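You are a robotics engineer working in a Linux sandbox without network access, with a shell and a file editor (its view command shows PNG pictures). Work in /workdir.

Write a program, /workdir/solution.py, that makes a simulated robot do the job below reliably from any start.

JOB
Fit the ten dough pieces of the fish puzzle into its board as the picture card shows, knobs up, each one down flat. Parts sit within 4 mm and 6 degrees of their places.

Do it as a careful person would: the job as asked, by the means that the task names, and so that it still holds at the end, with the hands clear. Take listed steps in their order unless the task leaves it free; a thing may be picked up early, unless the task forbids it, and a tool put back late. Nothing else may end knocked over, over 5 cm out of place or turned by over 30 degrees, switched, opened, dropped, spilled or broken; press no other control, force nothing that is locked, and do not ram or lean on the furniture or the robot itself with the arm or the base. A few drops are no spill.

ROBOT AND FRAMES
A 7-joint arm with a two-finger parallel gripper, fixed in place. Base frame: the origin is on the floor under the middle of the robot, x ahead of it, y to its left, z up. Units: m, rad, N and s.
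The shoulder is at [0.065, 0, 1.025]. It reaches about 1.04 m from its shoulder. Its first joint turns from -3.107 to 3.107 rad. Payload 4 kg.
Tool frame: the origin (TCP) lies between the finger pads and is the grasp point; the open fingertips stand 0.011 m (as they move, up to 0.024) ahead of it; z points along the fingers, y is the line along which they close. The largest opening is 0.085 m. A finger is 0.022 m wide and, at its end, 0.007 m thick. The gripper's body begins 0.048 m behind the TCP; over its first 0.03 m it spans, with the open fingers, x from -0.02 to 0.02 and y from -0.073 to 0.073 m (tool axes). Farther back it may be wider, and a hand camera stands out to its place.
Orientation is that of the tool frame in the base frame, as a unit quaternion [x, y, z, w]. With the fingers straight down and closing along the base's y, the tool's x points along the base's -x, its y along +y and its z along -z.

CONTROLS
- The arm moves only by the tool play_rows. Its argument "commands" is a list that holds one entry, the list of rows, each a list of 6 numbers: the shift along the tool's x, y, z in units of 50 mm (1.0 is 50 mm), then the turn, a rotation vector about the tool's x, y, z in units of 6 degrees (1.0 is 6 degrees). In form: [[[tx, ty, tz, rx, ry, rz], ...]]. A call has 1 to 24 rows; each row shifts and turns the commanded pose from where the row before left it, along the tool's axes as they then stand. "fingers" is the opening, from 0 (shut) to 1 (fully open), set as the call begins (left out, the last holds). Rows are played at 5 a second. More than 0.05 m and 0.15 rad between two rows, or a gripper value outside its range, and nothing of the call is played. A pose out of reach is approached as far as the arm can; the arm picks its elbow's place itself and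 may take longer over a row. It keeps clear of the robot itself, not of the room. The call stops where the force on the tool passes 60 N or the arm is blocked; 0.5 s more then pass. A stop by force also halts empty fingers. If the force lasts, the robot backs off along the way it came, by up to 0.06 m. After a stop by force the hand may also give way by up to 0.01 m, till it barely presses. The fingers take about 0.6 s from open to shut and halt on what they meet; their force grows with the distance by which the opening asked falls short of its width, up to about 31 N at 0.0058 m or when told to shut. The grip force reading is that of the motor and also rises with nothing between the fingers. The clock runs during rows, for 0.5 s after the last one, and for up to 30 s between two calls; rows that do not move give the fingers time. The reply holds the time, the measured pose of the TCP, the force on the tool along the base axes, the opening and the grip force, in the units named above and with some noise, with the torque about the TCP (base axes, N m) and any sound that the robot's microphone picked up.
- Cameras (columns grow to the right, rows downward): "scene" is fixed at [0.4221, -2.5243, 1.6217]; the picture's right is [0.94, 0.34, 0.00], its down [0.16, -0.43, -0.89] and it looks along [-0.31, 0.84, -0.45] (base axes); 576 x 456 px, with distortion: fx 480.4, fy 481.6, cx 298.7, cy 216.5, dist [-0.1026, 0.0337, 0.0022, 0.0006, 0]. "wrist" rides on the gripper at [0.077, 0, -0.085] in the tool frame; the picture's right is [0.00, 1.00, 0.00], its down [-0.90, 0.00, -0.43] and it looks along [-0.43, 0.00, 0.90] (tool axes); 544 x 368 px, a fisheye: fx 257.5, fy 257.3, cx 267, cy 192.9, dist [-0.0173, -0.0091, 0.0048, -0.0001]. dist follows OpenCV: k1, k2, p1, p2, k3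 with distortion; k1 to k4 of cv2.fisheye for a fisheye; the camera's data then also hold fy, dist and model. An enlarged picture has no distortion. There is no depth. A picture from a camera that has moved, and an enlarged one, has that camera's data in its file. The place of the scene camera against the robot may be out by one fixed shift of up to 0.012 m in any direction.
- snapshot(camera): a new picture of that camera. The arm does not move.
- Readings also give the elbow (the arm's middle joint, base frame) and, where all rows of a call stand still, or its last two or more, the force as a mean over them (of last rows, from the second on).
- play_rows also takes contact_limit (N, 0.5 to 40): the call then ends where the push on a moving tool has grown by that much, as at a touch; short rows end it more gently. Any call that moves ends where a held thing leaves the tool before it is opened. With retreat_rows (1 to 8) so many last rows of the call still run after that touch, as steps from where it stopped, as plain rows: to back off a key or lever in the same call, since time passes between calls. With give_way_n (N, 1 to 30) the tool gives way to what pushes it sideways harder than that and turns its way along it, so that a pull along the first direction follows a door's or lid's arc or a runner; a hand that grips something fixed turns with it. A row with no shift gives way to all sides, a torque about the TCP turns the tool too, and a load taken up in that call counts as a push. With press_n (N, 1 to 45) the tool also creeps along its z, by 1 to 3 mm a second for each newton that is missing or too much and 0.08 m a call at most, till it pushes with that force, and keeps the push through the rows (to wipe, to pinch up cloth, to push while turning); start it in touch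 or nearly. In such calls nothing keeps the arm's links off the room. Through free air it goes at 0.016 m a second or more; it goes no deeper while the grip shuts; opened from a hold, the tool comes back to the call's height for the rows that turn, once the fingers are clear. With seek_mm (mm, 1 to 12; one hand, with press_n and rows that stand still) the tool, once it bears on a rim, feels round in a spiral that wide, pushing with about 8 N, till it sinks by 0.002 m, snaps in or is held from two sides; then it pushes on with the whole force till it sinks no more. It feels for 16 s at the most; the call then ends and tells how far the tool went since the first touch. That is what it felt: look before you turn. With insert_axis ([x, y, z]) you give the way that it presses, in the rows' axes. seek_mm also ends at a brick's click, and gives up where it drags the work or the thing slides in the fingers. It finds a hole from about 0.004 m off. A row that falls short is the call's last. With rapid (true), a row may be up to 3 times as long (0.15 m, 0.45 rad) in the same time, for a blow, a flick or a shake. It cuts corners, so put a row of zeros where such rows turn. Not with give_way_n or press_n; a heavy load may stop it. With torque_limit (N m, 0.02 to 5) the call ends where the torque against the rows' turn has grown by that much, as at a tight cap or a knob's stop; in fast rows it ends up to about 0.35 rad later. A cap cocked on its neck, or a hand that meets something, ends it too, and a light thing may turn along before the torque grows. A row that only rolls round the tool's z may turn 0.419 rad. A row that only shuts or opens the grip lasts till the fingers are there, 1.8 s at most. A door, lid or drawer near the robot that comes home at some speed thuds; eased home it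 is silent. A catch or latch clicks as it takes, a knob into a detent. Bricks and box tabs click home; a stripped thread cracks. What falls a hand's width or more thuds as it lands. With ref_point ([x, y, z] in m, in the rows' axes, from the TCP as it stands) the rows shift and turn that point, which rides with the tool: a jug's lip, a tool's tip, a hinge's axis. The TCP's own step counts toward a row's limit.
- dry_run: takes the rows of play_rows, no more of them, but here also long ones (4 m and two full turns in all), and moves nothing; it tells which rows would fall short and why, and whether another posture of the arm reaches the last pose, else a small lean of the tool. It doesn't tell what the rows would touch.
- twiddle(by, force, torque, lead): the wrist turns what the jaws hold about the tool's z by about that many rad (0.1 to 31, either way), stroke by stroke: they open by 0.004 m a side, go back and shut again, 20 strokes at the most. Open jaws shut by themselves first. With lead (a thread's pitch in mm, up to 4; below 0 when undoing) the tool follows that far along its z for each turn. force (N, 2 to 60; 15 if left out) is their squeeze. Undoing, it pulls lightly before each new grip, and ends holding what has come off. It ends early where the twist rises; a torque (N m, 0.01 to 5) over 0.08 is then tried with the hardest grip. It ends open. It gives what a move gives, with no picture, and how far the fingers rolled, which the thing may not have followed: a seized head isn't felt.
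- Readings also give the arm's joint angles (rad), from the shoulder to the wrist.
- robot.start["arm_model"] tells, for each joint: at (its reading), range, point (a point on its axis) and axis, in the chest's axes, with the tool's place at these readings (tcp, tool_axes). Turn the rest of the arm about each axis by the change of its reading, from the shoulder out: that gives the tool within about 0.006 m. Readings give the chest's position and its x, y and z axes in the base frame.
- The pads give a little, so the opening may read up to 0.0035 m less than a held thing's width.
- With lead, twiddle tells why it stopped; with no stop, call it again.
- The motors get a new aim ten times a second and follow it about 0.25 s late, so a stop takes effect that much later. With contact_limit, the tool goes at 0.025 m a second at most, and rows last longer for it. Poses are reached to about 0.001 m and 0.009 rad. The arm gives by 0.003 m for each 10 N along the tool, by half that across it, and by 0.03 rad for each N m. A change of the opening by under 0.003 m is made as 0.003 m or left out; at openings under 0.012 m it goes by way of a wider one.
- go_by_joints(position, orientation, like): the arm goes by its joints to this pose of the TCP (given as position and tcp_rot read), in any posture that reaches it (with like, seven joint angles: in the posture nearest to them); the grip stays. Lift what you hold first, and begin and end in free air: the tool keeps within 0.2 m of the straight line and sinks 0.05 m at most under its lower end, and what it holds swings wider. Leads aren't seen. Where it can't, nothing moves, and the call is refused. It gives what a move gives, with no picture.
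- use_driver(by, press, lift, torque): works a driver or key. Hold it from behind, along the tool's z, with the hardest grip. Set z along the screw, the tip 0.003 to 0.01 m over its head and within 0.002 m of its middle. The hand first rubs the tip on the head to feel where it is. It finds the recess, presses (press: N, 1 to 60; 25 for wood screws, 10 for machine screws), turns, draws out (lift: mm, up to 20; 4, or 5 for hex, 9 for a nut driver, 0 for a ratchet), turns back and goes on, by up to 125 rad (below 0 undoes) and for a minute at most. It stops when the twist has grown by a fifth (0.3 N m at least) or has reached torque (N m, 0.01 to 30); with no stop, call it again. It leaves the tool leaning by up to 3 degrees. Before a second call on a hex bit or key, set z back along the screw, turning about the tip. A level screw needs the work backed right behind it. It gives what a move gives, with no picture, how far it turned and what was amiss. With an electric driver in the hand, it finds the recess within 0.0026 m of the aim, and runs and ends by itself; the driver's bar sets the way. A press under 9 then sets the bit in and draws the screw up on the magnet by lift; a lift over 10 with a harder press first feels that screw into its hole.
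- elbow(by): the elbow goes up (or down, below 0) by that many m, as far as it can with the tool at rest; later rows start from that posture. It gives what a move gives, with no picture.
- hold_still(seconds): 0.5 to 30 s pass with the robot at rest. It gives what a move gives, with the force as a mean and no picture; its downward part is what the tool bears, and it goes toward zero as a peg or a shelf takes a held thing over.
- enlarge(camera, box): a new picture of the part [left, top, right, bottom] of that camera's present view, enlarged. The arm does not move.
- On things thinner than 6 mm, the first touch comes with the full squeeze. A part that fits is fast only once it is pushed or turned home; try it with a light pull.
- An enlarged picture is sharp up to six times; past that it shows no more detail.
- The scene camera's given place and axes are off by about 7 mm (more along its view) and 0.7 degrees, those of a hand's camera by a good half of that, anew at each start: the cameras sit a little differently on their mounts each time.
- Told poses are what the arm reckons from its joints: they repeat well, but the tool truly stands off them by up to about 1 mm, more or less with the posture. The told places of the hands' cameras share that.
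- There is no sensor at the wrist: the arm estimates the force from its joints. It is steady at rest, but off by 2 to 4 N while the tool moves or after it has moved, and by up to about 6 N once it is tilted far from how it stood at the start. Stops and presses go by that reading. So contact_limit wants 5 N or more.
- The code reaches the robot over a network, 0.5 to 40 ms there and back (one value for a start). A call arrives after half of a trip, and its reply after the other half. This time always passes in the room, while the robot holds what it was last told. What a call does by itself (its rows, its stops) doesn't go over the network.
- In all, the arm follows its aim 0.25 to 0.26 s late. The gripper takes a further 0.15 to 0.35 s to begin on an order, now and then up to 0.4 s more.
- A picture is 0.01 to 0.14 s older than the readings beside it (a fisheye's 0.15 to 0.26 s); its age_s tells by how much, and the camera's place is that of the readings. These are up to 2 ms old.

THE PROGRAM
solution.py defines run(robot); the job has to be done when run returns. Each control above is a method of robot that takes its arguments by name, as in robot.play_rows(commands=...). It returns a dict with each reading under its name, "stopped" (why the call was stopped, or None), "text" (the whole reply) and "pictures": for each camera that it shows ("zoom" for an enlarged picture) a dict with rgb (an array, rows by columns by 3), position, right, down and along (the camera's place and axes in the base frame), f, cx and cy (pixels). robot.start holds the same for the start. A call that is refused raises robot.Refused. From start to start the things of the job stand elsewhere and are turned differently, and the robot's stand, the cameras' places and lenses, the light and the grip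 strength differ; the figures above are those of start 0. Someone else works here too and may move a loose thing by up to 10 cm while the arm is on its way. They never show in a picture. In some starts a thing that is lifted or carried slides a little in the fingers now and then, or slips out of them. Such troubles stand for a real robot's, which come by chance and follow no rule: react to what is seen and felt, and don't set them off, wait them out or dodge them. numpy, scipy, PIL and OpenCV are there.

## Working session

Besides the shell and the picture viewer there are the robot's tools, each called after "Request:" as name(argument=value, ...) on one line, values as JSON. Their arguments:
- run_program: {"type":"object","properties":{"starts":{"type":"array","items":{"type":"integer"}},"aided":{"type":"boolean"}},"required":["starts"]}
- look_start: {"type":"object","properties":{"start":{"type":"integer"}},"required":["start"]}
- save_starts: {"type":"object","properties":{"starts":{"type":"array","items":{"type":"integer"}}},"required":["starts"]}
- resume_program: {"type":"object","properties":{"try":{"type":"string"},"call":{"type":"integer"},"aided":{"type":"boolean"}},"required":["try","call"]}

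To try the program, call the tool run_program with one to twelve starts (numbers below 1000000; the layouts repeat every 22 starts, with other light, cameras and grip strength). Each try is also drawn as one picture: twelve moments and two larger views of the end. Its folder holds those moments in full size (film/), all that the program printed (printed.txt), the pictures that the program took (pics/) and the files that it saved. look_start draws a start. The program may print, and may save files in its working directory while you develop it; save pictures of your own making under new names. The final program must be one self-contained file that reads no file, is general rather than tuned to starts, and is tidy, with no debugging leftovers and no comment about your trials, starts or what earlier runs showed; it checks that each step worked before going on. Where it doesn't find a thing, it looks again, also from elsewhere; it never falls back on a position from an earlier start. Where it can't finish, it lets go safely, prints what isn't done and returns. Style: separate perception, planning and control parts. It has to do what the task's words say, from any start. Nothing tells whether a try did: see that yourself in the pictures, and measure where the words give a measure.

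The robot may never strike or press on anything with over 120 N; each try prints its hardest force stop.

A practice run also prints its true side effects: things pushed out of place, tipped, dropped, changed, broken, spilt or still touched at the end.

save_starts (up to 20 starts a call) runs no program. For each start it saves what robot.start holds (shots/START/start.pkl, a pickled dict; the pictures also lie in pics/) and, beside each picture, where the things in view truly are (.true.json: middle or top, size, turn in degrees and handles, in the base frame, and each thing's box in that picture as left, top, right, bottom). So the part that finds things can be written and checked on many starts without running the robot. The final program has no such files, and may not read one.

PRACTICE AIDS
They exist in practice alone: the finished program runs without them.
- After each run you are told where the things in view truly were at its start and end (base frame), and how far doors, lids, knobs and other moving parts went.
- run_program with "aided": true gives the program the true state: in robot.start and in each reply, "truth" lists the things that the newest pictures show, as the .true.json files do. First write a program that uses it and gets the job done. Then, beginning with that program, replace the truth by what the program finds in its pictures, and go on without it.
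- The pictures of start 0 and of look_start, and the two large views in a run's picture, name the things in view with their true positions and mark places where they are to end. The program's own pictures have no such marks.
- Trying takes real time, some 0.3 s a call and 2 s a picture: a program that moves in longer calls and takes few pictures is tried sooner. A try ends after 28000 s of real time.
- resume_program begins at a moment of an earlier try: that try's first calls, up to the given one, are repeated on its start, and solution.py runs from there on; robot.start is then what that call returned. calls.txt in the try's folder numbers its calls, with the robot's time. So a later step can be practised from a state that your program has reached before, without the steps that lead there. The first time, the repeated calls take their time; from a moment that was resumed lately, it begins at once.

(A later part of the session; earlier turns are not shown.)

```bash
cd /workdir && wc -l src/*.py && cat dev/build.sh && cat src/d_control.py
```

```text
  249 src/a_model.py
  298 src/b1_view.py
  117 src/b2_chart.py
  255 src/b3_scene.py
  310 src/c_planning.py
  465 src/d_control.py
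   34 src/z_dev.py
 1728 total
#!/bin/bash
cd /workdir
if [ "$1" = final ]; then
  cat src/a_model.py src/b1_view.py src/b2_chart.py src/b3_scene.py src/c_planning.py src/d_control.py | grep -v '#D$' > solution.py
else
  cat src/a_model.py src/b1_view.py src/b2_chart.py src/b3_scene.py src/c_planning.py src/d_control.py src/z_dev.py > solution.py
fi
python -m py_compile solution.py && wc -l solution.py


# ======================================================================
# Control
# ======================================================================

FULL_OPENING = 85 * MM
OPEN = 28 * MM           # around a knob
RELEASE = 23 * MM        # among the other knobs
PINCH = 10.85 * MM       # holds a knob with less force than dents the dough
FINGER_STEP = 1.12 * MM
CREEP_TIME = 3.0         # s; so long the dough gives between the fingers
LEAST_GRIP = 1.0         # N; below it nothing is held


class Arm:
    """Moves the hand from stance to stance and works the fingers."""

    def __init__(self, robot, planner):
        self.robot, self.planner = robot, planner
        self.readings = robot.start
        self.stance = planner.stance_of(self.pose())

    def pose(self):
        return tool_pose(self.readings)

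    def opening(self):
        return self.readings["grip_width"]

    def grips(self):
        return self.readings["grip_force"] > LEAST_GRIP and 4 * MM < self.opening() < 17 * MM

    def note(self, reply):
        self.readings = reply
        if reply["stopped"]:
            self.stance = self.planner.stance_of(self.pose())
            raise Setback(f"the arm stopped: {reply['stopped']}")

    def play(self, rows, **options):
        for first in range(0, len(rows), 24):
            self.note(self.robot.play_rows(commands=[np.array(rows[first:first + 24], float).tolist()], **options))

    def rest(self, seconds=0.4, **options):
        self.play(np.zeros((round(5 * seconds), 6)), **options)

    def fingers(self, opening):
        self.rest(0.2, fingers=float(opening / FULL_OPENING))

    def stop_at(self, opening):
        """Where the free fingers stop when asked for an opening."""
        self.fingers(opening)
        reached = self.opening()
        self.fingers(OPEN)
        return reached

    def gauge(self, opening):
        """The widest opening to ask for that shuts the free fingers as far as a given one.

        They move in steps, and squeeze hard to make up for stopping well short of what was asked.
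        """
        self.fingers(OPEN)
        reached = self.stop_at(opening)
        for more in FINGER_STEP / np.array([2, 4, 8]):
            if self.stop_at(opening + more) < reached + FINGER_STEP / 2:
                opening += more
        return opening

    def follow(self, way, step, angle, **options):
        """Goes through stances in rows of at most `step` and `angle`."""
        rows, pose, start = [], self.pose(), self.stance
        for end in way:
            turning = np.hypot(end.yaw - start.yaw, end.tilt - start.tilt)
            count = int(max(np.linalg.norm(end.point - start.point) / step, turning / angle)) + 1
            for share in np.arange(1, count + 1) / count:
                following = start.toward(end, share).pose()
                change = np.linalg.inv(pose) @ following
                rows.append(np.r_[change[:3, 3] / (50 * MM), Rotation.from_matrix(change[:3, :3]).as_rotvec() / (6 * DEG)])
                pose = following
            start = end
        self.play(rows, **options)
        self.stance = start
        error = difference(self.pose(), pose)
        if np.linalg.norm(error[:3]) > 12 * MM or np.linalg.norm(error[3:]) > 5 * DEG:
            self.stance = self.planner.stance_of(self.pose())
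            raise Setback("the arm fell short of its aim")

    def settle(self, goal, within=np.inf):
        """Makes a short move and comes to rest; repeats it while it ends farther off than `within`."""
        pose = goal.pose()
        for _ in range(5):
            try:
                self.note(self.robot.go_by_joints(
                    position=pose[:3, 3].tolist(), orientation=Rotation.from_matrix(pose[:3, :3]).as_quat().tolist(),
                    like=self.readings["joint angles"]))
                self.stance = goal
            except self.robot.Refused as refusal:
                print("   REFUSED", refusal)  #D
                self.follow([goal], 5 * MM, 2 * DEG)
            self.rest()
            underside = goal.point - KNOB_MIDDLE * UP
            miss = carry_points(self.pose() @ np.linalg.inv(pose), underside) - underside
            if within < 1: print("   settle", np.round(miss * 1e3, 2))  #D
            if np.linalg.norm(miss[:2]) < within:
                return

    def rise(self, height):
        if self.stance.point[2] < height - MM:
            self.follow([self.stance.level(height)], 12 * MM, 2 * DEG)

    def travel(self, goal, height, laden=False):
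        """Goes to a stance, keeping at least at a height on the way."""
        self.rise(height)
        above = goal.level(max(goal.point[2], height))
        way = self.planner.route(self.stance, above) + ([goal] if goal.point[2] < height else [])
        self.follow(way, *((20 * MM, 4.5 * DEG) if laden else (35 * MM, 7 * DEG)))
        sag = self.planner.raised_elbow(self.pose())[1][2] - self.readings["elbow"][2]
        print("   travel", len(way), np.round(difference(self.pose(), goal.pose()) * K, 1), "sag %.3f" % sag, self.readings["joint angles"])  #D
        if sag > 0.05:
            self.note(self.robot.elbow(by=float(sag)))
        self.settle(goal)


class Job:
    """The steps of the job, each one checked by the camera."""

    ATTEMPTS = 8     # carries of one piece

    def __init__(self, robot):
        self.scene = Scene()
        self.camera = Camera(robot, lambda: self.arm.opening())
        self.planner = Planner(robot.start, self.scene, self.camera.in_tool)
        self.arm = Arm(robot, self.planner)
        self.attempts = dict.fromkeys(PIECES, 0)
        self.pinches = dict.fromkeys(PIECES, PINCH)
        self.shunned = {piece: [] for piece in PIECES}
        self.last_seen = {}

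    def travel_height(self):
        hold = self.scene.hold
        droop = hold.piece.radius * np.sin(lean_of(self.arm.pose() @ hold.pose)) if hold else 0
        return self.scene.height + TRAVEL_RISE + droop

    def go(self, stance):
        self.arm.travel(stance, self.travel_height(), laden=self.scene.hold is not None)

    def look(self, point, radius):
        return self.camera.close(self.arm.pose(), point, radius)

    def look_down(self, point, distance, radius, slant=0.0):
        self.go(self.planner.lookout(point, distance, self.arm.stance, slant))
        return self.look(point, radius)

    # ---- finding things ----

    def table_in(self, views):
        return find_table(views, np.r_[views[0].eye[:2], TABLE_HEIGHT], self.planner.shoulder)

    def find_work(self):
        """Finds the table, the card and the board."""
        table = self.table_in([self.camera.view(self.camera.first)])
        self.arm.fingers(OPEN)
        for turned in np.array([0, 90, -90]) * DEG:
            if table is None:
                self.go(self.planner.facing(self.arm.stance.point, turned, 15 * DEG))
                table = self.table_in([self.camera.wide(rebalance=True)])
        if table is None:
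            raise Setback("the table was not found")

        scene, views = self.scene, []
        for stance in self.planner.overviews(table.pose[:3, 3]):
            self.go(stance)
            views.append(self.camera.wide(rebalance=not views))
            scene.table = self.table_in(views) or table
            if scene.card is None:
                scene.card = find_card(views[-1], scene.table)
            if scene.board is None:
                scene.find_board(views[-1])
            if len(views) > 1 and scene.card is not None and scene.board is not None:
                return
        if scene.board is None:
            raise Setback("the board was not found")

    def watch_board(self, view):
        """Updates the board from a view; if it has been moved, finds it again and returns false."""
        if self.scene.track_board(view):
            return True
        if not self.scene.find_board(self.camera.wide()):
            if self.scene.hold:
                raise Setback("the board is not where it was")
            for stance in self.planner.overviews(self.scene.table.pose[:3, 3]):
                self.go(stance)
                if self.scene.find_board(self.camera.wide()):
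                    break
        return False

    def calibrate(self):
        """Measures how the camera sits on the hand, from views of the board."""
        scene = self.scene
        for _ in range(4):
            views, fits = [], []
            for stance in self.planner.calibration_stances():
                self.go(stance)
                view = self.look(scene.board[:3, 3], 0.13)
                fit = scene.fit_board(view, scene.board, 10, 6, (14, 8, 4, 2, 1))
                print("   cal", np.round(fit.params * K, 1), round(fit.support, 2), fit.length)  #D
                if fit.support < 0.6 or fit.length < 100:
                    self.watch_board(view)
                    break
                views.append(view)
                fits.append(fit)
            else:
                mount, board, misfit = solve_mount(views, fits)
                print("   mount", np.round(difference(mount, np.eye(4)) * K, 2), np.round(board[:3, 3], 4), round(misfit, 2))  #D
                if misfit < 2.5:
                    self.camera.mount, scene.board, scene.height = mount, board, board[2, 3]
                    return
                scene.board = fits[-1].pose
        raise Setback("the views of the board do not agree")

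    def examine(self, colour, point):
        """Takes a close look at a patch of colour, from two sides if it doesn't lie flat on the table."""
        scene = self.scene
        above = self.look_down(point, 0.2, 0.11)
        point = min(scene.leads(above, colour, point, 0.1, 2 * MM),
                    key=lambda lead: np.linalg.norm(lead - point), default=None)
        if point is None or scene.board_gap(point) > 0.02 and scene.identify(above, colour, point):
            return
        scene.track_board(above)
        scene.triangulate([above, self.look_down(point, 0.2, 0.09, slant=25 * DEG)], colour, point)

    def spot(self, wanted):
        """Looks for some pieces from where the hand is.  Returns the patches of colour that stay unclear."""
        scene, view = self.scene, self.camera.wide()
        unclear = []
        for colour in dict.fromkeys(piece.colour for piece in wanted):
            for point in scene.leads(view, colour, scene.table.pose[:3, 3], 0.56, 3 * MM):
                if scene.lacks(colour) and not (
                        scene.board_gap(point) > 0.02 and scene.identify(self.look(point, 0.06), colour, point)):
                    unclear.append((colour, point))
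        return unclear

    def search(self, pieces):
        """Looks for missing pieces, first where they were last seen and then all over the table."""
        scene, planner = self.scene, self.planner
        nearby = [planner.lookout(self.last_seen[piece], 0.28, self.arm.stance)
                  for piece in scene.missing() if piece in pieces and piece in self.last_seen]
        examined = []
        for number, stance in enumerate(nearby + planner.overviews(scene.table.pose[:3, 3])):
            wanted = [piece for piece in pieces if piece in scene.missing()]
            if not wanted:
                return
            self.go(stance)
            unclear = self.spot(wanted)
            for colour, point in unclear if nearby or number > 1 else []:
                if scene.lacks(colour) and sum(np.linalg.norm(point - other) < 0.03 for other in examined) < 2:
                    examined.append(point)
                    self.examine(colour, point)

    def inspect(self, piece, pose):
        """Checks from above that a piece lies flat at a pose."""
        self.last_seen[piece] = pose[:3, 3]
        local = np.linalg.inv(self.scene.board) @ pose
        view = self.look_down(pose[:3, 3] + PIECE_TOP * UP, 0.18, 0.09)
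        if self.scene.board_gap(pose[:3, 3]) == 0:
            self.watch_board(view)
            pose = self.scene.board @ local
        if not self.scene.confirm(view, piece, pose):
            self.examine(piece.colour, pose[:3, 3] + PIECE_TOP * UP)

    # ---- handling a piece ----

    def pick(self, piece, stance):
        """Pinches a piece's knob, measures how it sits in the fingers, and lifts it."""
        scene, arm = self.scene, self.arm
        point = self.last_seen[piece] = scene.loose[piece][:3, 3]
        self.go(stance.raised(SPOT_HEIGHT))
        pinch = arm.gauge(self.pinches[piece])
        if not scene.track_loose(self.look(point + PIECE_TOP * UP, 0.07), piece, 3):
            scene.forget(piece)
            raise Setback("it is not where it was")
        pose = scene.loose[piece]
        arm.settle(stance.at(knob_of(pose)), 0.6 * MM)
        scene.pinched[piece] = arm.pose()[:3, 1] @ pose[:3, :3]
        try:
            arm.fingers(pinch)
            print("   pinch", round(pinch * 1e3, 2), arm.opening(), arm.readings["grip_force"])  #D
            arm.rest(CREEP_TIME)
            print("   steady", arm.opening(), arm.readings["grip_force"])  #D
            if arm.readings["grip_force"] < 1.5 * LEAST_GRIP:
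                self.pinches[piece] -= MM
                raise Setback("the grip is too weak")
            if not scene.take_hold(self.look(point + PIECE_TOP * UP, 0.065), piece):
                raise Setback("it is not between the fingers")
        except Setback as setback:
            print(f"The {piece.name}: {setback}.")
            self.release()
            self.inspect(piece, pose)
            return False
        arm.rise(max(self.travel_height(), arm.stance.point[2] + 0.04))
        return True

    def held_pose(self):
        return self.arm.pose() @ self.scene.hold.pose

    def bring(self, goal, rise, within=np.inf):
        """Moves the held piece to a height over a level pose."""
        self.arm.settle(self.arm.stance.moving(self.scene.hold, frame(rise * UP) @ goal), within)

    def release(self):
        self.arm.fingers(RELEASE)
        self.arm.rest()
        self.scene.hold = None
        self.arm.rise(self.travel_height())

    def lay_down(self, stance, goal):
        """Puts the held piece on the table."""
        scene, piece = self.scene, self.scene.hold.piece
        self.go(stance.level(self.travel_height()))
        scene.track_hold(self.look(self.held_pose()[:3, 3], 0.075))
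        self.bring(goal, 0.03)
        self.bring(goal, piece.radius * np.sin(lean_of(self.held_pose())) + 0.5 * MM)
        self.release()
        self.inspect(piece, goal)

    def align(self):
        """Brings the held piece just over its seat, and returns the seat."""
        scene, piece = self.scene, self.scene.hold.piece
        for _ in range(7):
            held = self.held_pose()
            view = self.look((held[:3, 3] + carry_points(scene.board, piece.place[:3, 3])) / 2, 0.095)
            if scene.track_hold(view) is None:
                raise Setback("it is not seen in the fingers")
            if not self.watch_board(view):
                stance = self.arm.stance.moving(scene.hold, scene.board @ piece.place)
                if not np.isfinite(self.planner.strain(stance)):
                    raise Setback("its seat is out of reach with this grip")
                self.go(stance.level(self.travel_height()))
                continue
            scene.track_seated(view)
            seat = scene.board @ best_seat(piece, scene.hold.shape, scene)
            held = self.held_pose()
            slide = np.linalg.norm(knob_of(held) - self.arm.stance.point)
            askew = abs(held[:3, 2] @ hand_axes(view.tool)[:, 1])
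            error = difference(held, frame(HOVER * UP) @ seat)
            print("   align", np.round(error * K, 2), "seat", np.round(difference(np.linalg.inv(scene.board) @ seat, piece.place) * K, 2)[[0, 1, 5]], "slide %.1f" % (slide * 1e3), self.arm.readings["grip_force"])  #D
            if slide > 5 * MM or askew > 3 * DEG or lean_of(held) > 12 * DEG:
                raise Setback("it has slid in the fingers")
            miss = np.linalg.norm(error[:2]) + abs(error[5]) * piece.radius + abs(error[2]) / 4
            if miss > 0.6 * MM:
                self.bring(seat, HOVER, 0.35 * MM)
            if miss < 1.5 * MM:
                return seat
        raise Setback("it does not come to rest over its seat")

    def seat(self, stance):
        """Lowers the held piece into its seat, and lifts it again if it catches on an edge."""
        scene, arm, piece = self.scene, self.arm, self.scene.hold.piece
        self.go(stance.level(self.travel_height()))
        for _ in range(3):
            seat = self.align()
            over = arm.stance
            self.bring(seat, 5.5 * MM)
            moved = scene.track_hold(self.look(seat[:3, 3] + PIECE_TOP * UP, 0.065))
            print("   half down", moved, arm.readings["grip_force"], arm.readings["force"])  #D
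            if moved is None or moved < 2 * MM:
                self.bring(seat, 0.3 * MM, 0.35 * MM)
                print("   floor", np.round(difference(self.held_pose(), seat) * K, 2), np.round(difference(np.linalg.inv(scene.board) @ self.held_pose(), piece.place) * K, 2)[[0, 1, 5]], np.round(np.linalg.inv(arm.pose())[:3] @ np.r_[knob_of(self.held_pose()), 1] * 1e3, 2))  #D
                self.release()
                self.inspect(piece, seat)
                return
            arm.settle(over.raised(8 * MM))
        raise Setback("it catches on an edge")

    def recover(self):
        """After a setback, lays down what is still held and gets the hand clear."""
        scene, arm = self.scene, self.arm
        for _ in range(3):
            try:
                arm.rest()
                if scene.hold and arm.grips():
                    arm.rise(self.travel_height())
                    self.lay_down(*self.planner.setting_down(arm.stance))
                    return
                if scene.hold:
                    self.last_seen[scene.hold.piece] = np.r_[arm.stance.point[:2], scene.height]
                self.release()
                return
            except Setback as setback:
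                print(f"While recovering, {setback}.")

    # ---- the whole job ----

    def next_carry(self):
        """The piece to move next and its carry: first what lies on the board, then what is easiest."""
        scene = self.scene
        waiting = [piece for piece in scene.loose if self.attempts[piece] < self.ATTEMPTS]
        in_the_way = [piece for piece in waiting if scene.board_gap(scene.loose[piece][:3, 3]) < piece.radius / 2]
        for group in (in_the_way, waiting):
            carries = [(piece, self.planner.carry(piece, self.shunned[piece])) for piece in group]
            carries = [(piece, carry) for piece, carry in carries if carry]
            if carries:
                return min(carries, key=lambda entry: entry[1].cost - 2 * scene.loose[entry[0]][2, 3] / PIECE_TOP)
        return None, None

    def move(self, piece, carry):
        grip = carry.start.yaw - yaw_of(self.scene.loose[piece])
        if not self.pick(piece, carry.start):
            return
        if carry.stopover is None:
            self.shunned[piece].append(grip)
            self.seat(carry.end)
        else:
            self.lay_down(carry.end, carry.stopover)

    def fit_pieces(self):
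        """Carries pieces until all that can be found are seated."""
        self.search(self.scene.missing())
        while True:
            piece, carry = self.next_carry()
            if piece is None:
                return
            self.attempts[piece] += 1
            print("CARRY", piece.name, round(carry.cost, 1), round(carry.start.tilt / DEG), carry.stopover is not None, "t", self.arm.readings["t"])  #D
            try:
                self.move(piece, carry)
            except Setback as setback:
                print(f"The {piece.name}: {setback}.")
                self.recover()
            self.search([piece])

    def check_board(self):
        """Looks at the whole board once more, and leaves the hand high over it."""
        scene = self.scene
        for _ in range(2):
            centre = scene.board[:3, 3]
            self.go(self.planner.lookout(centre, 0.27, self.planner.facing(centre)))
            if self.watch_board(self.look(centre, 0.15)):
                break
        poses = {piece: scene.board @ pose for piece, pose in scene.seated.items()}
        unsure = [piece for piece, pose in poses.items()
                  if not scene.confirm(self.look(pose[:3, 3] + PIECE_TOP * UP, 0.06), piece, pose)]
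        for piece in unsure:
            self.inspect(piece, poses[piece])

    def run(self):
        calibrated = False
        for _ in range(4):
            try:
                if not calibrated:
                    self.find_work()
                    self.calibrate()
                    calibrated = True
                self.fit_pieces()
                self.check_board()
                if len(self.scene.seated) == len(PIECES):
                    break
            except Setback as setback:
                print(f"Setback: {setback}.")
                self.recover()
        left = [piece.name for piece in PIECES if piece not in self.scene.seated]
        print(f"Not in place: {', '.join(left)}." if left else "All ten pieces are down flat in their places.")


def run(robot):
    Job(robot).run()
```

```bash
cd /workdir && cat src/c_planning.py
```

```text
# ======================================================================
# Planning
# ======================================================================

TRAVEL_RISE = 85 * MM    # of the grip point over the table, empty or with a piece
SPOT_HEIGHT = 35 * MM    # over a knob, for the last look at it
HOVER = 15.5 * MM        # of a piece over its seat, just clear of its neighbours


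class Stance(namedtuple("Stance", "point yaw tilt")):
    """A hand pose, given by the point where a held knob's middle is.

    The camera sits on the side opposite to `yaw`.  A positive `tilt` about the
    closing axis points the fingers toward the camera's side and leaves the pads upright.
    """

    def pose(self):
        ahead = np.array([np.cos(self.yaw), np.sin(self.yaw), 0])
        axes = np.c_[-ahead, np.cross(UP, ahead), -UP] @ turn([0, self.tilt, 0])
        # The lowest corner of the fingertips stays a fixed way under the knob's middle.
        across = -4 * MM * np.clip(self.tilt / (20 * DEG), -1, 1)
        corner = (FINGER_HALF_WIDTH - abs(across)) * abs(np.sin(self.tilt))
        depth = (9.5 * MM - corner) / np.cos(self.tilt)
        return frame(self.point - axes @ [across, 0, FINGERTIP - depth], axes)

    def at(self, point):
        return self._replace(point=np.array(point, float))

    def raised(self, by):
        return self.at(self.point + by * UP)

    def level(self, z):
        return self.at([*self.point[:2], z])

    def toward(self, other, share):
        return Stance(*(a + share * (b - a) for a, b in zip(self, other)))

    def bringing(self, local, target):
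        """The stance turned the same way that has a point of the tool frame at a target."""
        return self.at(self.point + target - carry_points(self.pose(), local))

    def moving(self, hold, goal):
        """The nearest stance that has a held piece at a level pose."""
        held = self.pose() @ hold.pose
        up = held[:3, 2] @ hand_axes(self.pose())
        tilt = self.tilt - np.arctan2(up[0], up[2])
        turned = Stance(self.point, self.yaw + wrap(yaw_of(goal) - yaw_of(held)), tilt)
        return turned.bringing(hold.pose[:3, 3], goal[:3, 3])


def best_seat(piece, shape, scene):
    """The pose in the board's frame that leaves a held piece the most room on all sides."""
    own = hull(piece.outline, carry_outline(shape, piece.outline))
    samples = np.concatenate([rim_samples(outline, 2 * MM, 4 * MM)[0] for outline in
                              (piece.outline, carry_outline(shape, piece.outline))])
    samples = samples[depth_in(own, samples) < 1.5 * MM]
    others = [carry_outline(scene.seated[other] @ scene.shapes[other] if other in scene.seated else other.place,
                            other.outline) for other in PIECES if other is not piece]

    def pose_at(x):
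        return nudged(piece.place, np.array([x[0], x[1], 0, 0, 0, x[2] / piece.radius]) * MM)

    def crowding(x):
        points = carry_outline(pose_at(x), samples)
        room = np.min([depth_in(RECESS, points)] + [-depth_in(other, points) for other in others], 0)
        return np.r_[np.exp(-room / MM), 0.2 * x]

    def slopes(x):
        return np.array([crowding(x + 0.01 * axis) - crowding(x - 0.01 * axis) for axis in np.eye(3)]).T / 0.02

    return pose_at(least_squares(crowding, np.zeros(3), slopes, bounds=(-1.5, 1.5), xtol=0.01, max_nfev=10).x)


def bulge(piece, direction):
    """How far a piece stands out of its own outline when it is squashed along a direction."""
    squashed = carry_outline(np.eye(4) + squash(direction, GRIP_SQUASH), piece.outline)
    return max(-depth_in(piece.outline, rim_samples(squashed, 2 * MM, 0.1 * piece.radius)[0]).min(), 0)


# One carry: its cost, the stances at both ends, and the pose on the table it ends at (None: the seat).
Carry = namedtuple("Carry", "cost start end stopover")


class Planner:
    """Chooses hand poses and ways that the arm reaches, clear of the room and the card."""

    TILTS = np.array([-10, 0, 8, 16, 24, 32, 40, 48, 55]) * DEG
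    YAWS = np.arange(0, 360, 10) * DEG
    SEAT_TILT = 33 * DEG     # beyond it the fingers would meet the neighbours' knobs

    def __init__(self, start, scene, camera_in_tool):
        model = start["arm_model"]
        points = np.array(model["point"])
        self.shoulder = points[1] + start["chest position"]
        self.upper_arm = np.linalg.norm(points[3] - points[1])
        self.forearm = np.linalg.norm(points[5] - points[3])
        self.hand = np.linalg.norm(model["tcp"] - points[5])
        self.scene = scene
        self.eye = camera_in_tool[:3, 3]

    # ---- the arm's reach ----

    def azimuth(self, point):
        return np.arctan2(*(point - self.shoulder)[1::-1])

    def radius(self, point):
        return np.linalg.norm((point - self.shoulder)[:2])

    def around(self, azimuth, radius, z):
        return np.r_[self.shoulder[:2] + radius * np.array([np.cos(azimuth), np.sin(azimuth)]), z]

    def unwound(self, point, yaw):
        """The same direction, counted so that the last joint stays inside its range."""
        middle = self.azimuth(point) - np.pi
        return middle + wrap(yaw - middle)

    def facing(self, point, turned=0.0, tilt=0.0):
        """A stance with the camera on the far side, or turned away from that by an angle."""
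        return Stance(np.array(point, float), self.azimuth(point) - np.pi + turned, tilt)

    def stance_of(self, pose):
        """The stance nearest to a tool pose."""
        ahead = hand_axes(pose)[:, 0]
        yaw = self.unwound(pose[:3, 3], np.arctan2(ahead[1], ahead[0]))
        tilt = np.arctan2(-pose[:3, 2] @ ahead, -pose[2, 2])
        return Stance(np.zeros(3), yaw, tilt).bringing(np.zeros(3), pose[:3, 3])

    def raised_elbow(self, pose):
        """The wrist and the highest place of the elbow for a tool pose."""
        wrist = pose[:3, 3] - self.hand * pose[:3, 2]
        span = np.linalg.norm(wrist - self.shoulder)
        along = (wrist - self.shoulder) / span
        foot = (span ** 2 + self.upper_arm ** 2 - self.forearm ** 2) / (2 * span)
        rise = np.sqrt(max(self.upper_arm ** 2 - foot ** 2, 0))
        return wrist, self.shoulder + foot * along + rise * unit(UP - along[2] * along)

    def card_room(self, points):
        """How far points are from the card and the space behind it."""
        if self.scene.card is None:
            return np.ones(len(points))
        x, y, z = carry_points(np.linalg.inv(self.scene.card), points).T
        before = z * np.sin(CARD_LEAN) - y * np.cos(CARD_LEAN)
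        return np.max([abs(x) - CARD_HALF_WIDTH, z - CARD_HEIGHT, before], 0)

    def clearance(self, pose):
        """The least room between the hand and the card or what may stand beside and behind the table."""
        centres, table = carry_points(pose, HAND[:, :3]), self.scene.table
        room = self.card_room(centres)
        if table is not None:
            x, y, _ = carry_points(np.linalg.inv(table.pose), centres).T
            room = np.minimum(room, np.minimum(table.half[0] - abs(x), table.half[1] - y) + 15 * MM)
        return (room - HAND[:, 3]).min()

    def strain(self, stance):
        """How awkward a stance is; infinite where it is out of reach or too near to something."""
        pose = stance.pose()
        wrist, elbow = self.raised_elbow(pose)
        spare = self.upper_arm + self.forearm - np.linalg.norm(wrist - self.shoulder)
        if not 0.014 < spare < 0.44:
            return np.inf
        forearm, fingers = unit(wrist - elbow), pose[:3, 2]
        bend = np.arccos(forearm @ fingers)
        hinge = unit(np.cross(fingers, forearm))
        roll = np.arctan2(-np.cross(hinge, pose[:3, 1]) @ fingers, hinge @ pose[:3, 1])
        plain_roll = np.pi + stance.yaw - self.azimuth(wrist)
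        roll = abs(plain_roll + wrap(roll - plain_roll))
        room = self.clearance(pose)
        if roll > 2.75 or not 0.15 < bend < 1.9 or room < 0:
            return np.inf
        excess = np.array([(0.06 - spare) / 0.03, (roll - 2.0) / 0.5, (bend - 1.6) / 0.3,
                           (0.6 - bend) / 0.2, (0.04 - room) / 0.02])
        return (np.maximum(excess, 0) ** 2).sum()

    def route(self, start, end):
        """Waypoints from one stance to another along which the arm and a held piece have room."""
        ways = [[end], [start.at(end.point), end], [end.at(start.point), end]]
        table = self.scene.table
        centre = (start.point + end.point) / 2 if table is None else table.pose[:3, 3]
        for radius in (0.52, 0.44, 0.6):
            for azimuth in (self.azimuth(centre), self.azimuth((start.point + end.point) / 2)):
                hub = self.around(azimuth, radius, max(start.point[2], end.point[2]))
                ways.append([start.at(hub), end.at(hub), end])
                ways.append([start.toward(end, 0.5).at(hub), end])
        allowed = max([cost for cost in map(self.strain, (start, end)) if np.isfinite(cost)], default=0)
        tightest = min(self.clearance(start.pose()), self.clearance(end.pose()), 0.02)
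        needed = min(*self.card_room(np.array([start.point, end.point])), 0.07 if self.scene.hold else 0.04)

        def cost(way):
            legs = list(zip([start] + way, way))
            stances = [a.toward(b, share) for a, b in legs for share in np.linspace(0.1, 1, 10)]
            worst = min(max(map(self.strain, stances)) - allowed, 30)
            short = max(tightest - min(self.clearance(stance.pose()) for stance in stances),
                        needed - self.card_room(np.array([stance.point for stance in stances])).min())
            length = sum(np.linalg.norm(b.point - a.point) for a, b in legs)
            return max(worst, 0) + 2000 * max(short - 2 * MM, 0) + 3 * length + 0.2 * len(way)

        best = (np.inf, None)
        for way in ways:
            best = min(best, (cost(way), way), key=lambda entry: entry[0])
            if best[0] < 3 * np.linalg.norm(end.point - start.point) + 0.6:
                break
        if best[0] > 8: print("   ROUTE cost", round(best[0], 1))  #D
        return best[1]

    # ---- looking ----

    def eased(self, stance):
        """The stance, or one nearer to the robot if it is awkward."""
        inward = -unit((stance.point - self.shoulder) * (1, 1, 0))
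        return min((stance.at(stance.point + by * inward) for by in np.arange(0, 0.2, 0.01)),
                   key=lambda trial: self.strain(trial) + 30 * np.linalg.norm(trial.point - stance.point))

    def overviews(self, centre):
        """Stances from which the whole table is seen, the most useful ones first."""
        places = ((0, 0.52, 0.37, 0, 23), (-20, 0.5, 0.27, 0, 23), (0, 0.45, 0.32, 0, 0), (15, 0.5, 0.27, 0, 23),
                  (0, 0.42, 0.22, 90, 10), (0, 0.42, 0.22, -90, 10), (0, 0.65, 0.36, 0, 35))
        return [self.eased(self.facing(self.around(self.azimuth(centre) + aside * DEG, radius, TABLE_HEIGHT + rise),
                                       turned * DEG, tilt * DEG))
                for aside, radius, rise, turned, tilt in places]

    def calibration_stances(self):
        """Stances over the board that differ in turn, tilt and height."""
        ways = ((0, 24, 0.16), (-90, 0, 0.14), (-90, 24, 0.2), (0, 0, 0.12), (90, 0, 0.2), (90, 24, 0.14))
        for turned, tilt, rise in ways:
            yield self.eased(self.facing(self.scene.board[:3, 3] + rise * UP, turned * DEG, tilt * DEG))

    def lookout(self, point, distance, like, slant=0.0):
        """A stance near to another whose camera sees a point past the fingers, at a slant from above."""
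        sight = self.eye + distance * np.array([-np.sin(12 * DEG), 0, np.cos(12 * DEG)])
        wanted = 12 * DEG + slant
        trials = [Stance(point, self.unwound(point, like.yaw + by), tilt).bringing(sight, point)
                  for by in np.arange(0, 360, 20) * DEG for tilt in wanted + np.array([0, -10, 10, 20, 35]) * DEG]
        return min(trials, key=lambda trial: self.strain(trial) + ((trial.tilt - wanted) / (8 * DEG)) ** 2
                   + 0.5 * (trial.yaw - like.yaw) ** 2)

    # ---- carrying ----

    def grip_costs(self, pose, yaws):
        """The cost of working at a piece's pose for each yaw (rows) and tilt (columns)."""
        point = knob_of(pose)
        costs = np.array([[self.strain(Stance(point, self.unwound(point, yaw), tilt))
                           for tilt in self.TILTS] for yaw in yaws])
        sideways = pose[1, 2] * np.cos(yaws) - pose[0, 2] * np.sin(yaws)
        return costs + ((self.TILTS - 18 * DEG) / (25 * DEG)) ** 2 + (sideways[:, None] / (5 * DEG)) ** 2

    def transfer(self, source, goal, costs, stopover=None):
        """The best carry from one pose to another, given the costs of the grips at the first."""
        start, end = knob_of(source), knob_of(goal)
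        turned = self.YAWS + yaw_of(goal) - yaw_of(source)
        turning = self.unwound(end, turned) - self.unwound(start, self.YAWS)
        costs = costs + self.grip_costs(goal, turned) + 0.1 * turning[:, None] ** 2
        row, column = np.unravel_index(costs.argmin(), costs.shape)
        return Carry(costs[row, column], Stance(start, self.unwound(start, self.YAWS[row]), self.TILTS[column]),
                     Stance(end, self.unwound(end, turned[row]), self.TILTS[column]), stopover)

    def seating(self, piece, source, shunned=()):
        """The best carry of a piece into its seat.  Grips that are `shunned` (yaws on the piece) cost more."""
        yaws = self.YAWS - yaw_of(source)
        bulges = np.array([bulge(piece, np.array([-np.sin(yaw), np.cos(yaw)])) for yaw in yaws])
        extra = (bulges / (0.6 * MM)) ** 2 + sum(1.5 * (abs(np.sin(yaws - yaw)) < 0.3) for yaw in shunned)
        costs = self.grip_costs(source, self.YAWS) + extra[:, None]
        costs[:, self.TILTS > self.SEAT_TILT] = np.inf
        return self.transfer(source, self.scene.board @ piece.place, costs)

    def free_spot(self, piece, near):
        """A bare place on the table, easy to reach and near a point, where a piece can be laid down."""
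        scene = self.scene
        x, y = np.meshgrid(*(np.arange(-half, half, 0.02) + 0.1 for half in scene.table.half))
        local = np.c_[x.ravel(), y.ravel()]
        spots = at_height(carry_outline(scene.table.pose, local), scene.height)
        rooms = [(scene.table.half - abs(local)).min(1) - 0.02, self.card_room(spots) - 0.02,
                 [scene.board_gap(spot) for spot in spots]]
        rooms += [np.linalg.norm(spots - pose[:3, 3], axis=1) - other.radius
                  for other, pose in scene.loose.items() if other is not piece]
        short = np.maximum(piece.radius + 0.02 - np.min(rooms, 0), 0)
        awkward = np.array([self.radius(spot) - 0.5 for spot in spots])
        costs = (short / 0.005) ** 2 + (awkward / 0.06) ** 2 + 4 * np.linalg.norm(spots - near, axis=1)
        return spots[costs.argmin()]

    def laying_down(self, piece, source):
        """The best carry of a piece to a free spot, from which it is then easy to seat."""
        spot = self.free_spot(piece, source[:3, 3])
        costs = self.grip_costs(source, self.YAWS)
        options = []
        for yaw in np.arange(0, 360, 60) * DEG:
            goal = flat(*spot, yaw_of(self.scene.board) + yaw)
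            carry = self.transfer(source, goal, costs, goal)
            if np.isfinite(carry.cost):
                options.append(carry._replace(cost=carry.cost + min(self.seating(piece, goal).cost, 50)))
        return min(options, key=lambda carry: carry.cost, default=None)

    def setting_down(self, stance):
        """A stance near the present one and a pose on the table for the piece that is held."""
        spot = self.free_spot(self.scene.hold.piece, stance.point)
        goals = [flat(*spot, yaw) for yaw in self.YAWS]
        ends = [stance.moving(self.scene.hold, goal) for goal in goals]
        ends = [end._replace(yaw=self.unwound(spot, end.yaw)) for end in ends]
        return min(zip(ends, goals), key=lambda pair: self.strain(pair[0]) + 0.3 * (pair[0].yaw - stance.yaw) ** 2)

    def carry(self, piece, shunned):
        """The next carry of a loose piece: straight into its seat if that is easy, else by way of the table."""
        source = self.scene.loose[piece]
        options = [self.seating(piece, source, shunned)] if self.scene.on_table(piece) else []
        if not options or options[0].cost > 9:
            detour = self.laying_down(piece, source)
            options += [detour._replace(cost=detour.cost + 5)] if detour else []
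        best = min(options, key=lambda carry: carry.cost, default=None)
        return best if best and np.isfinite(best.cost) else None
```

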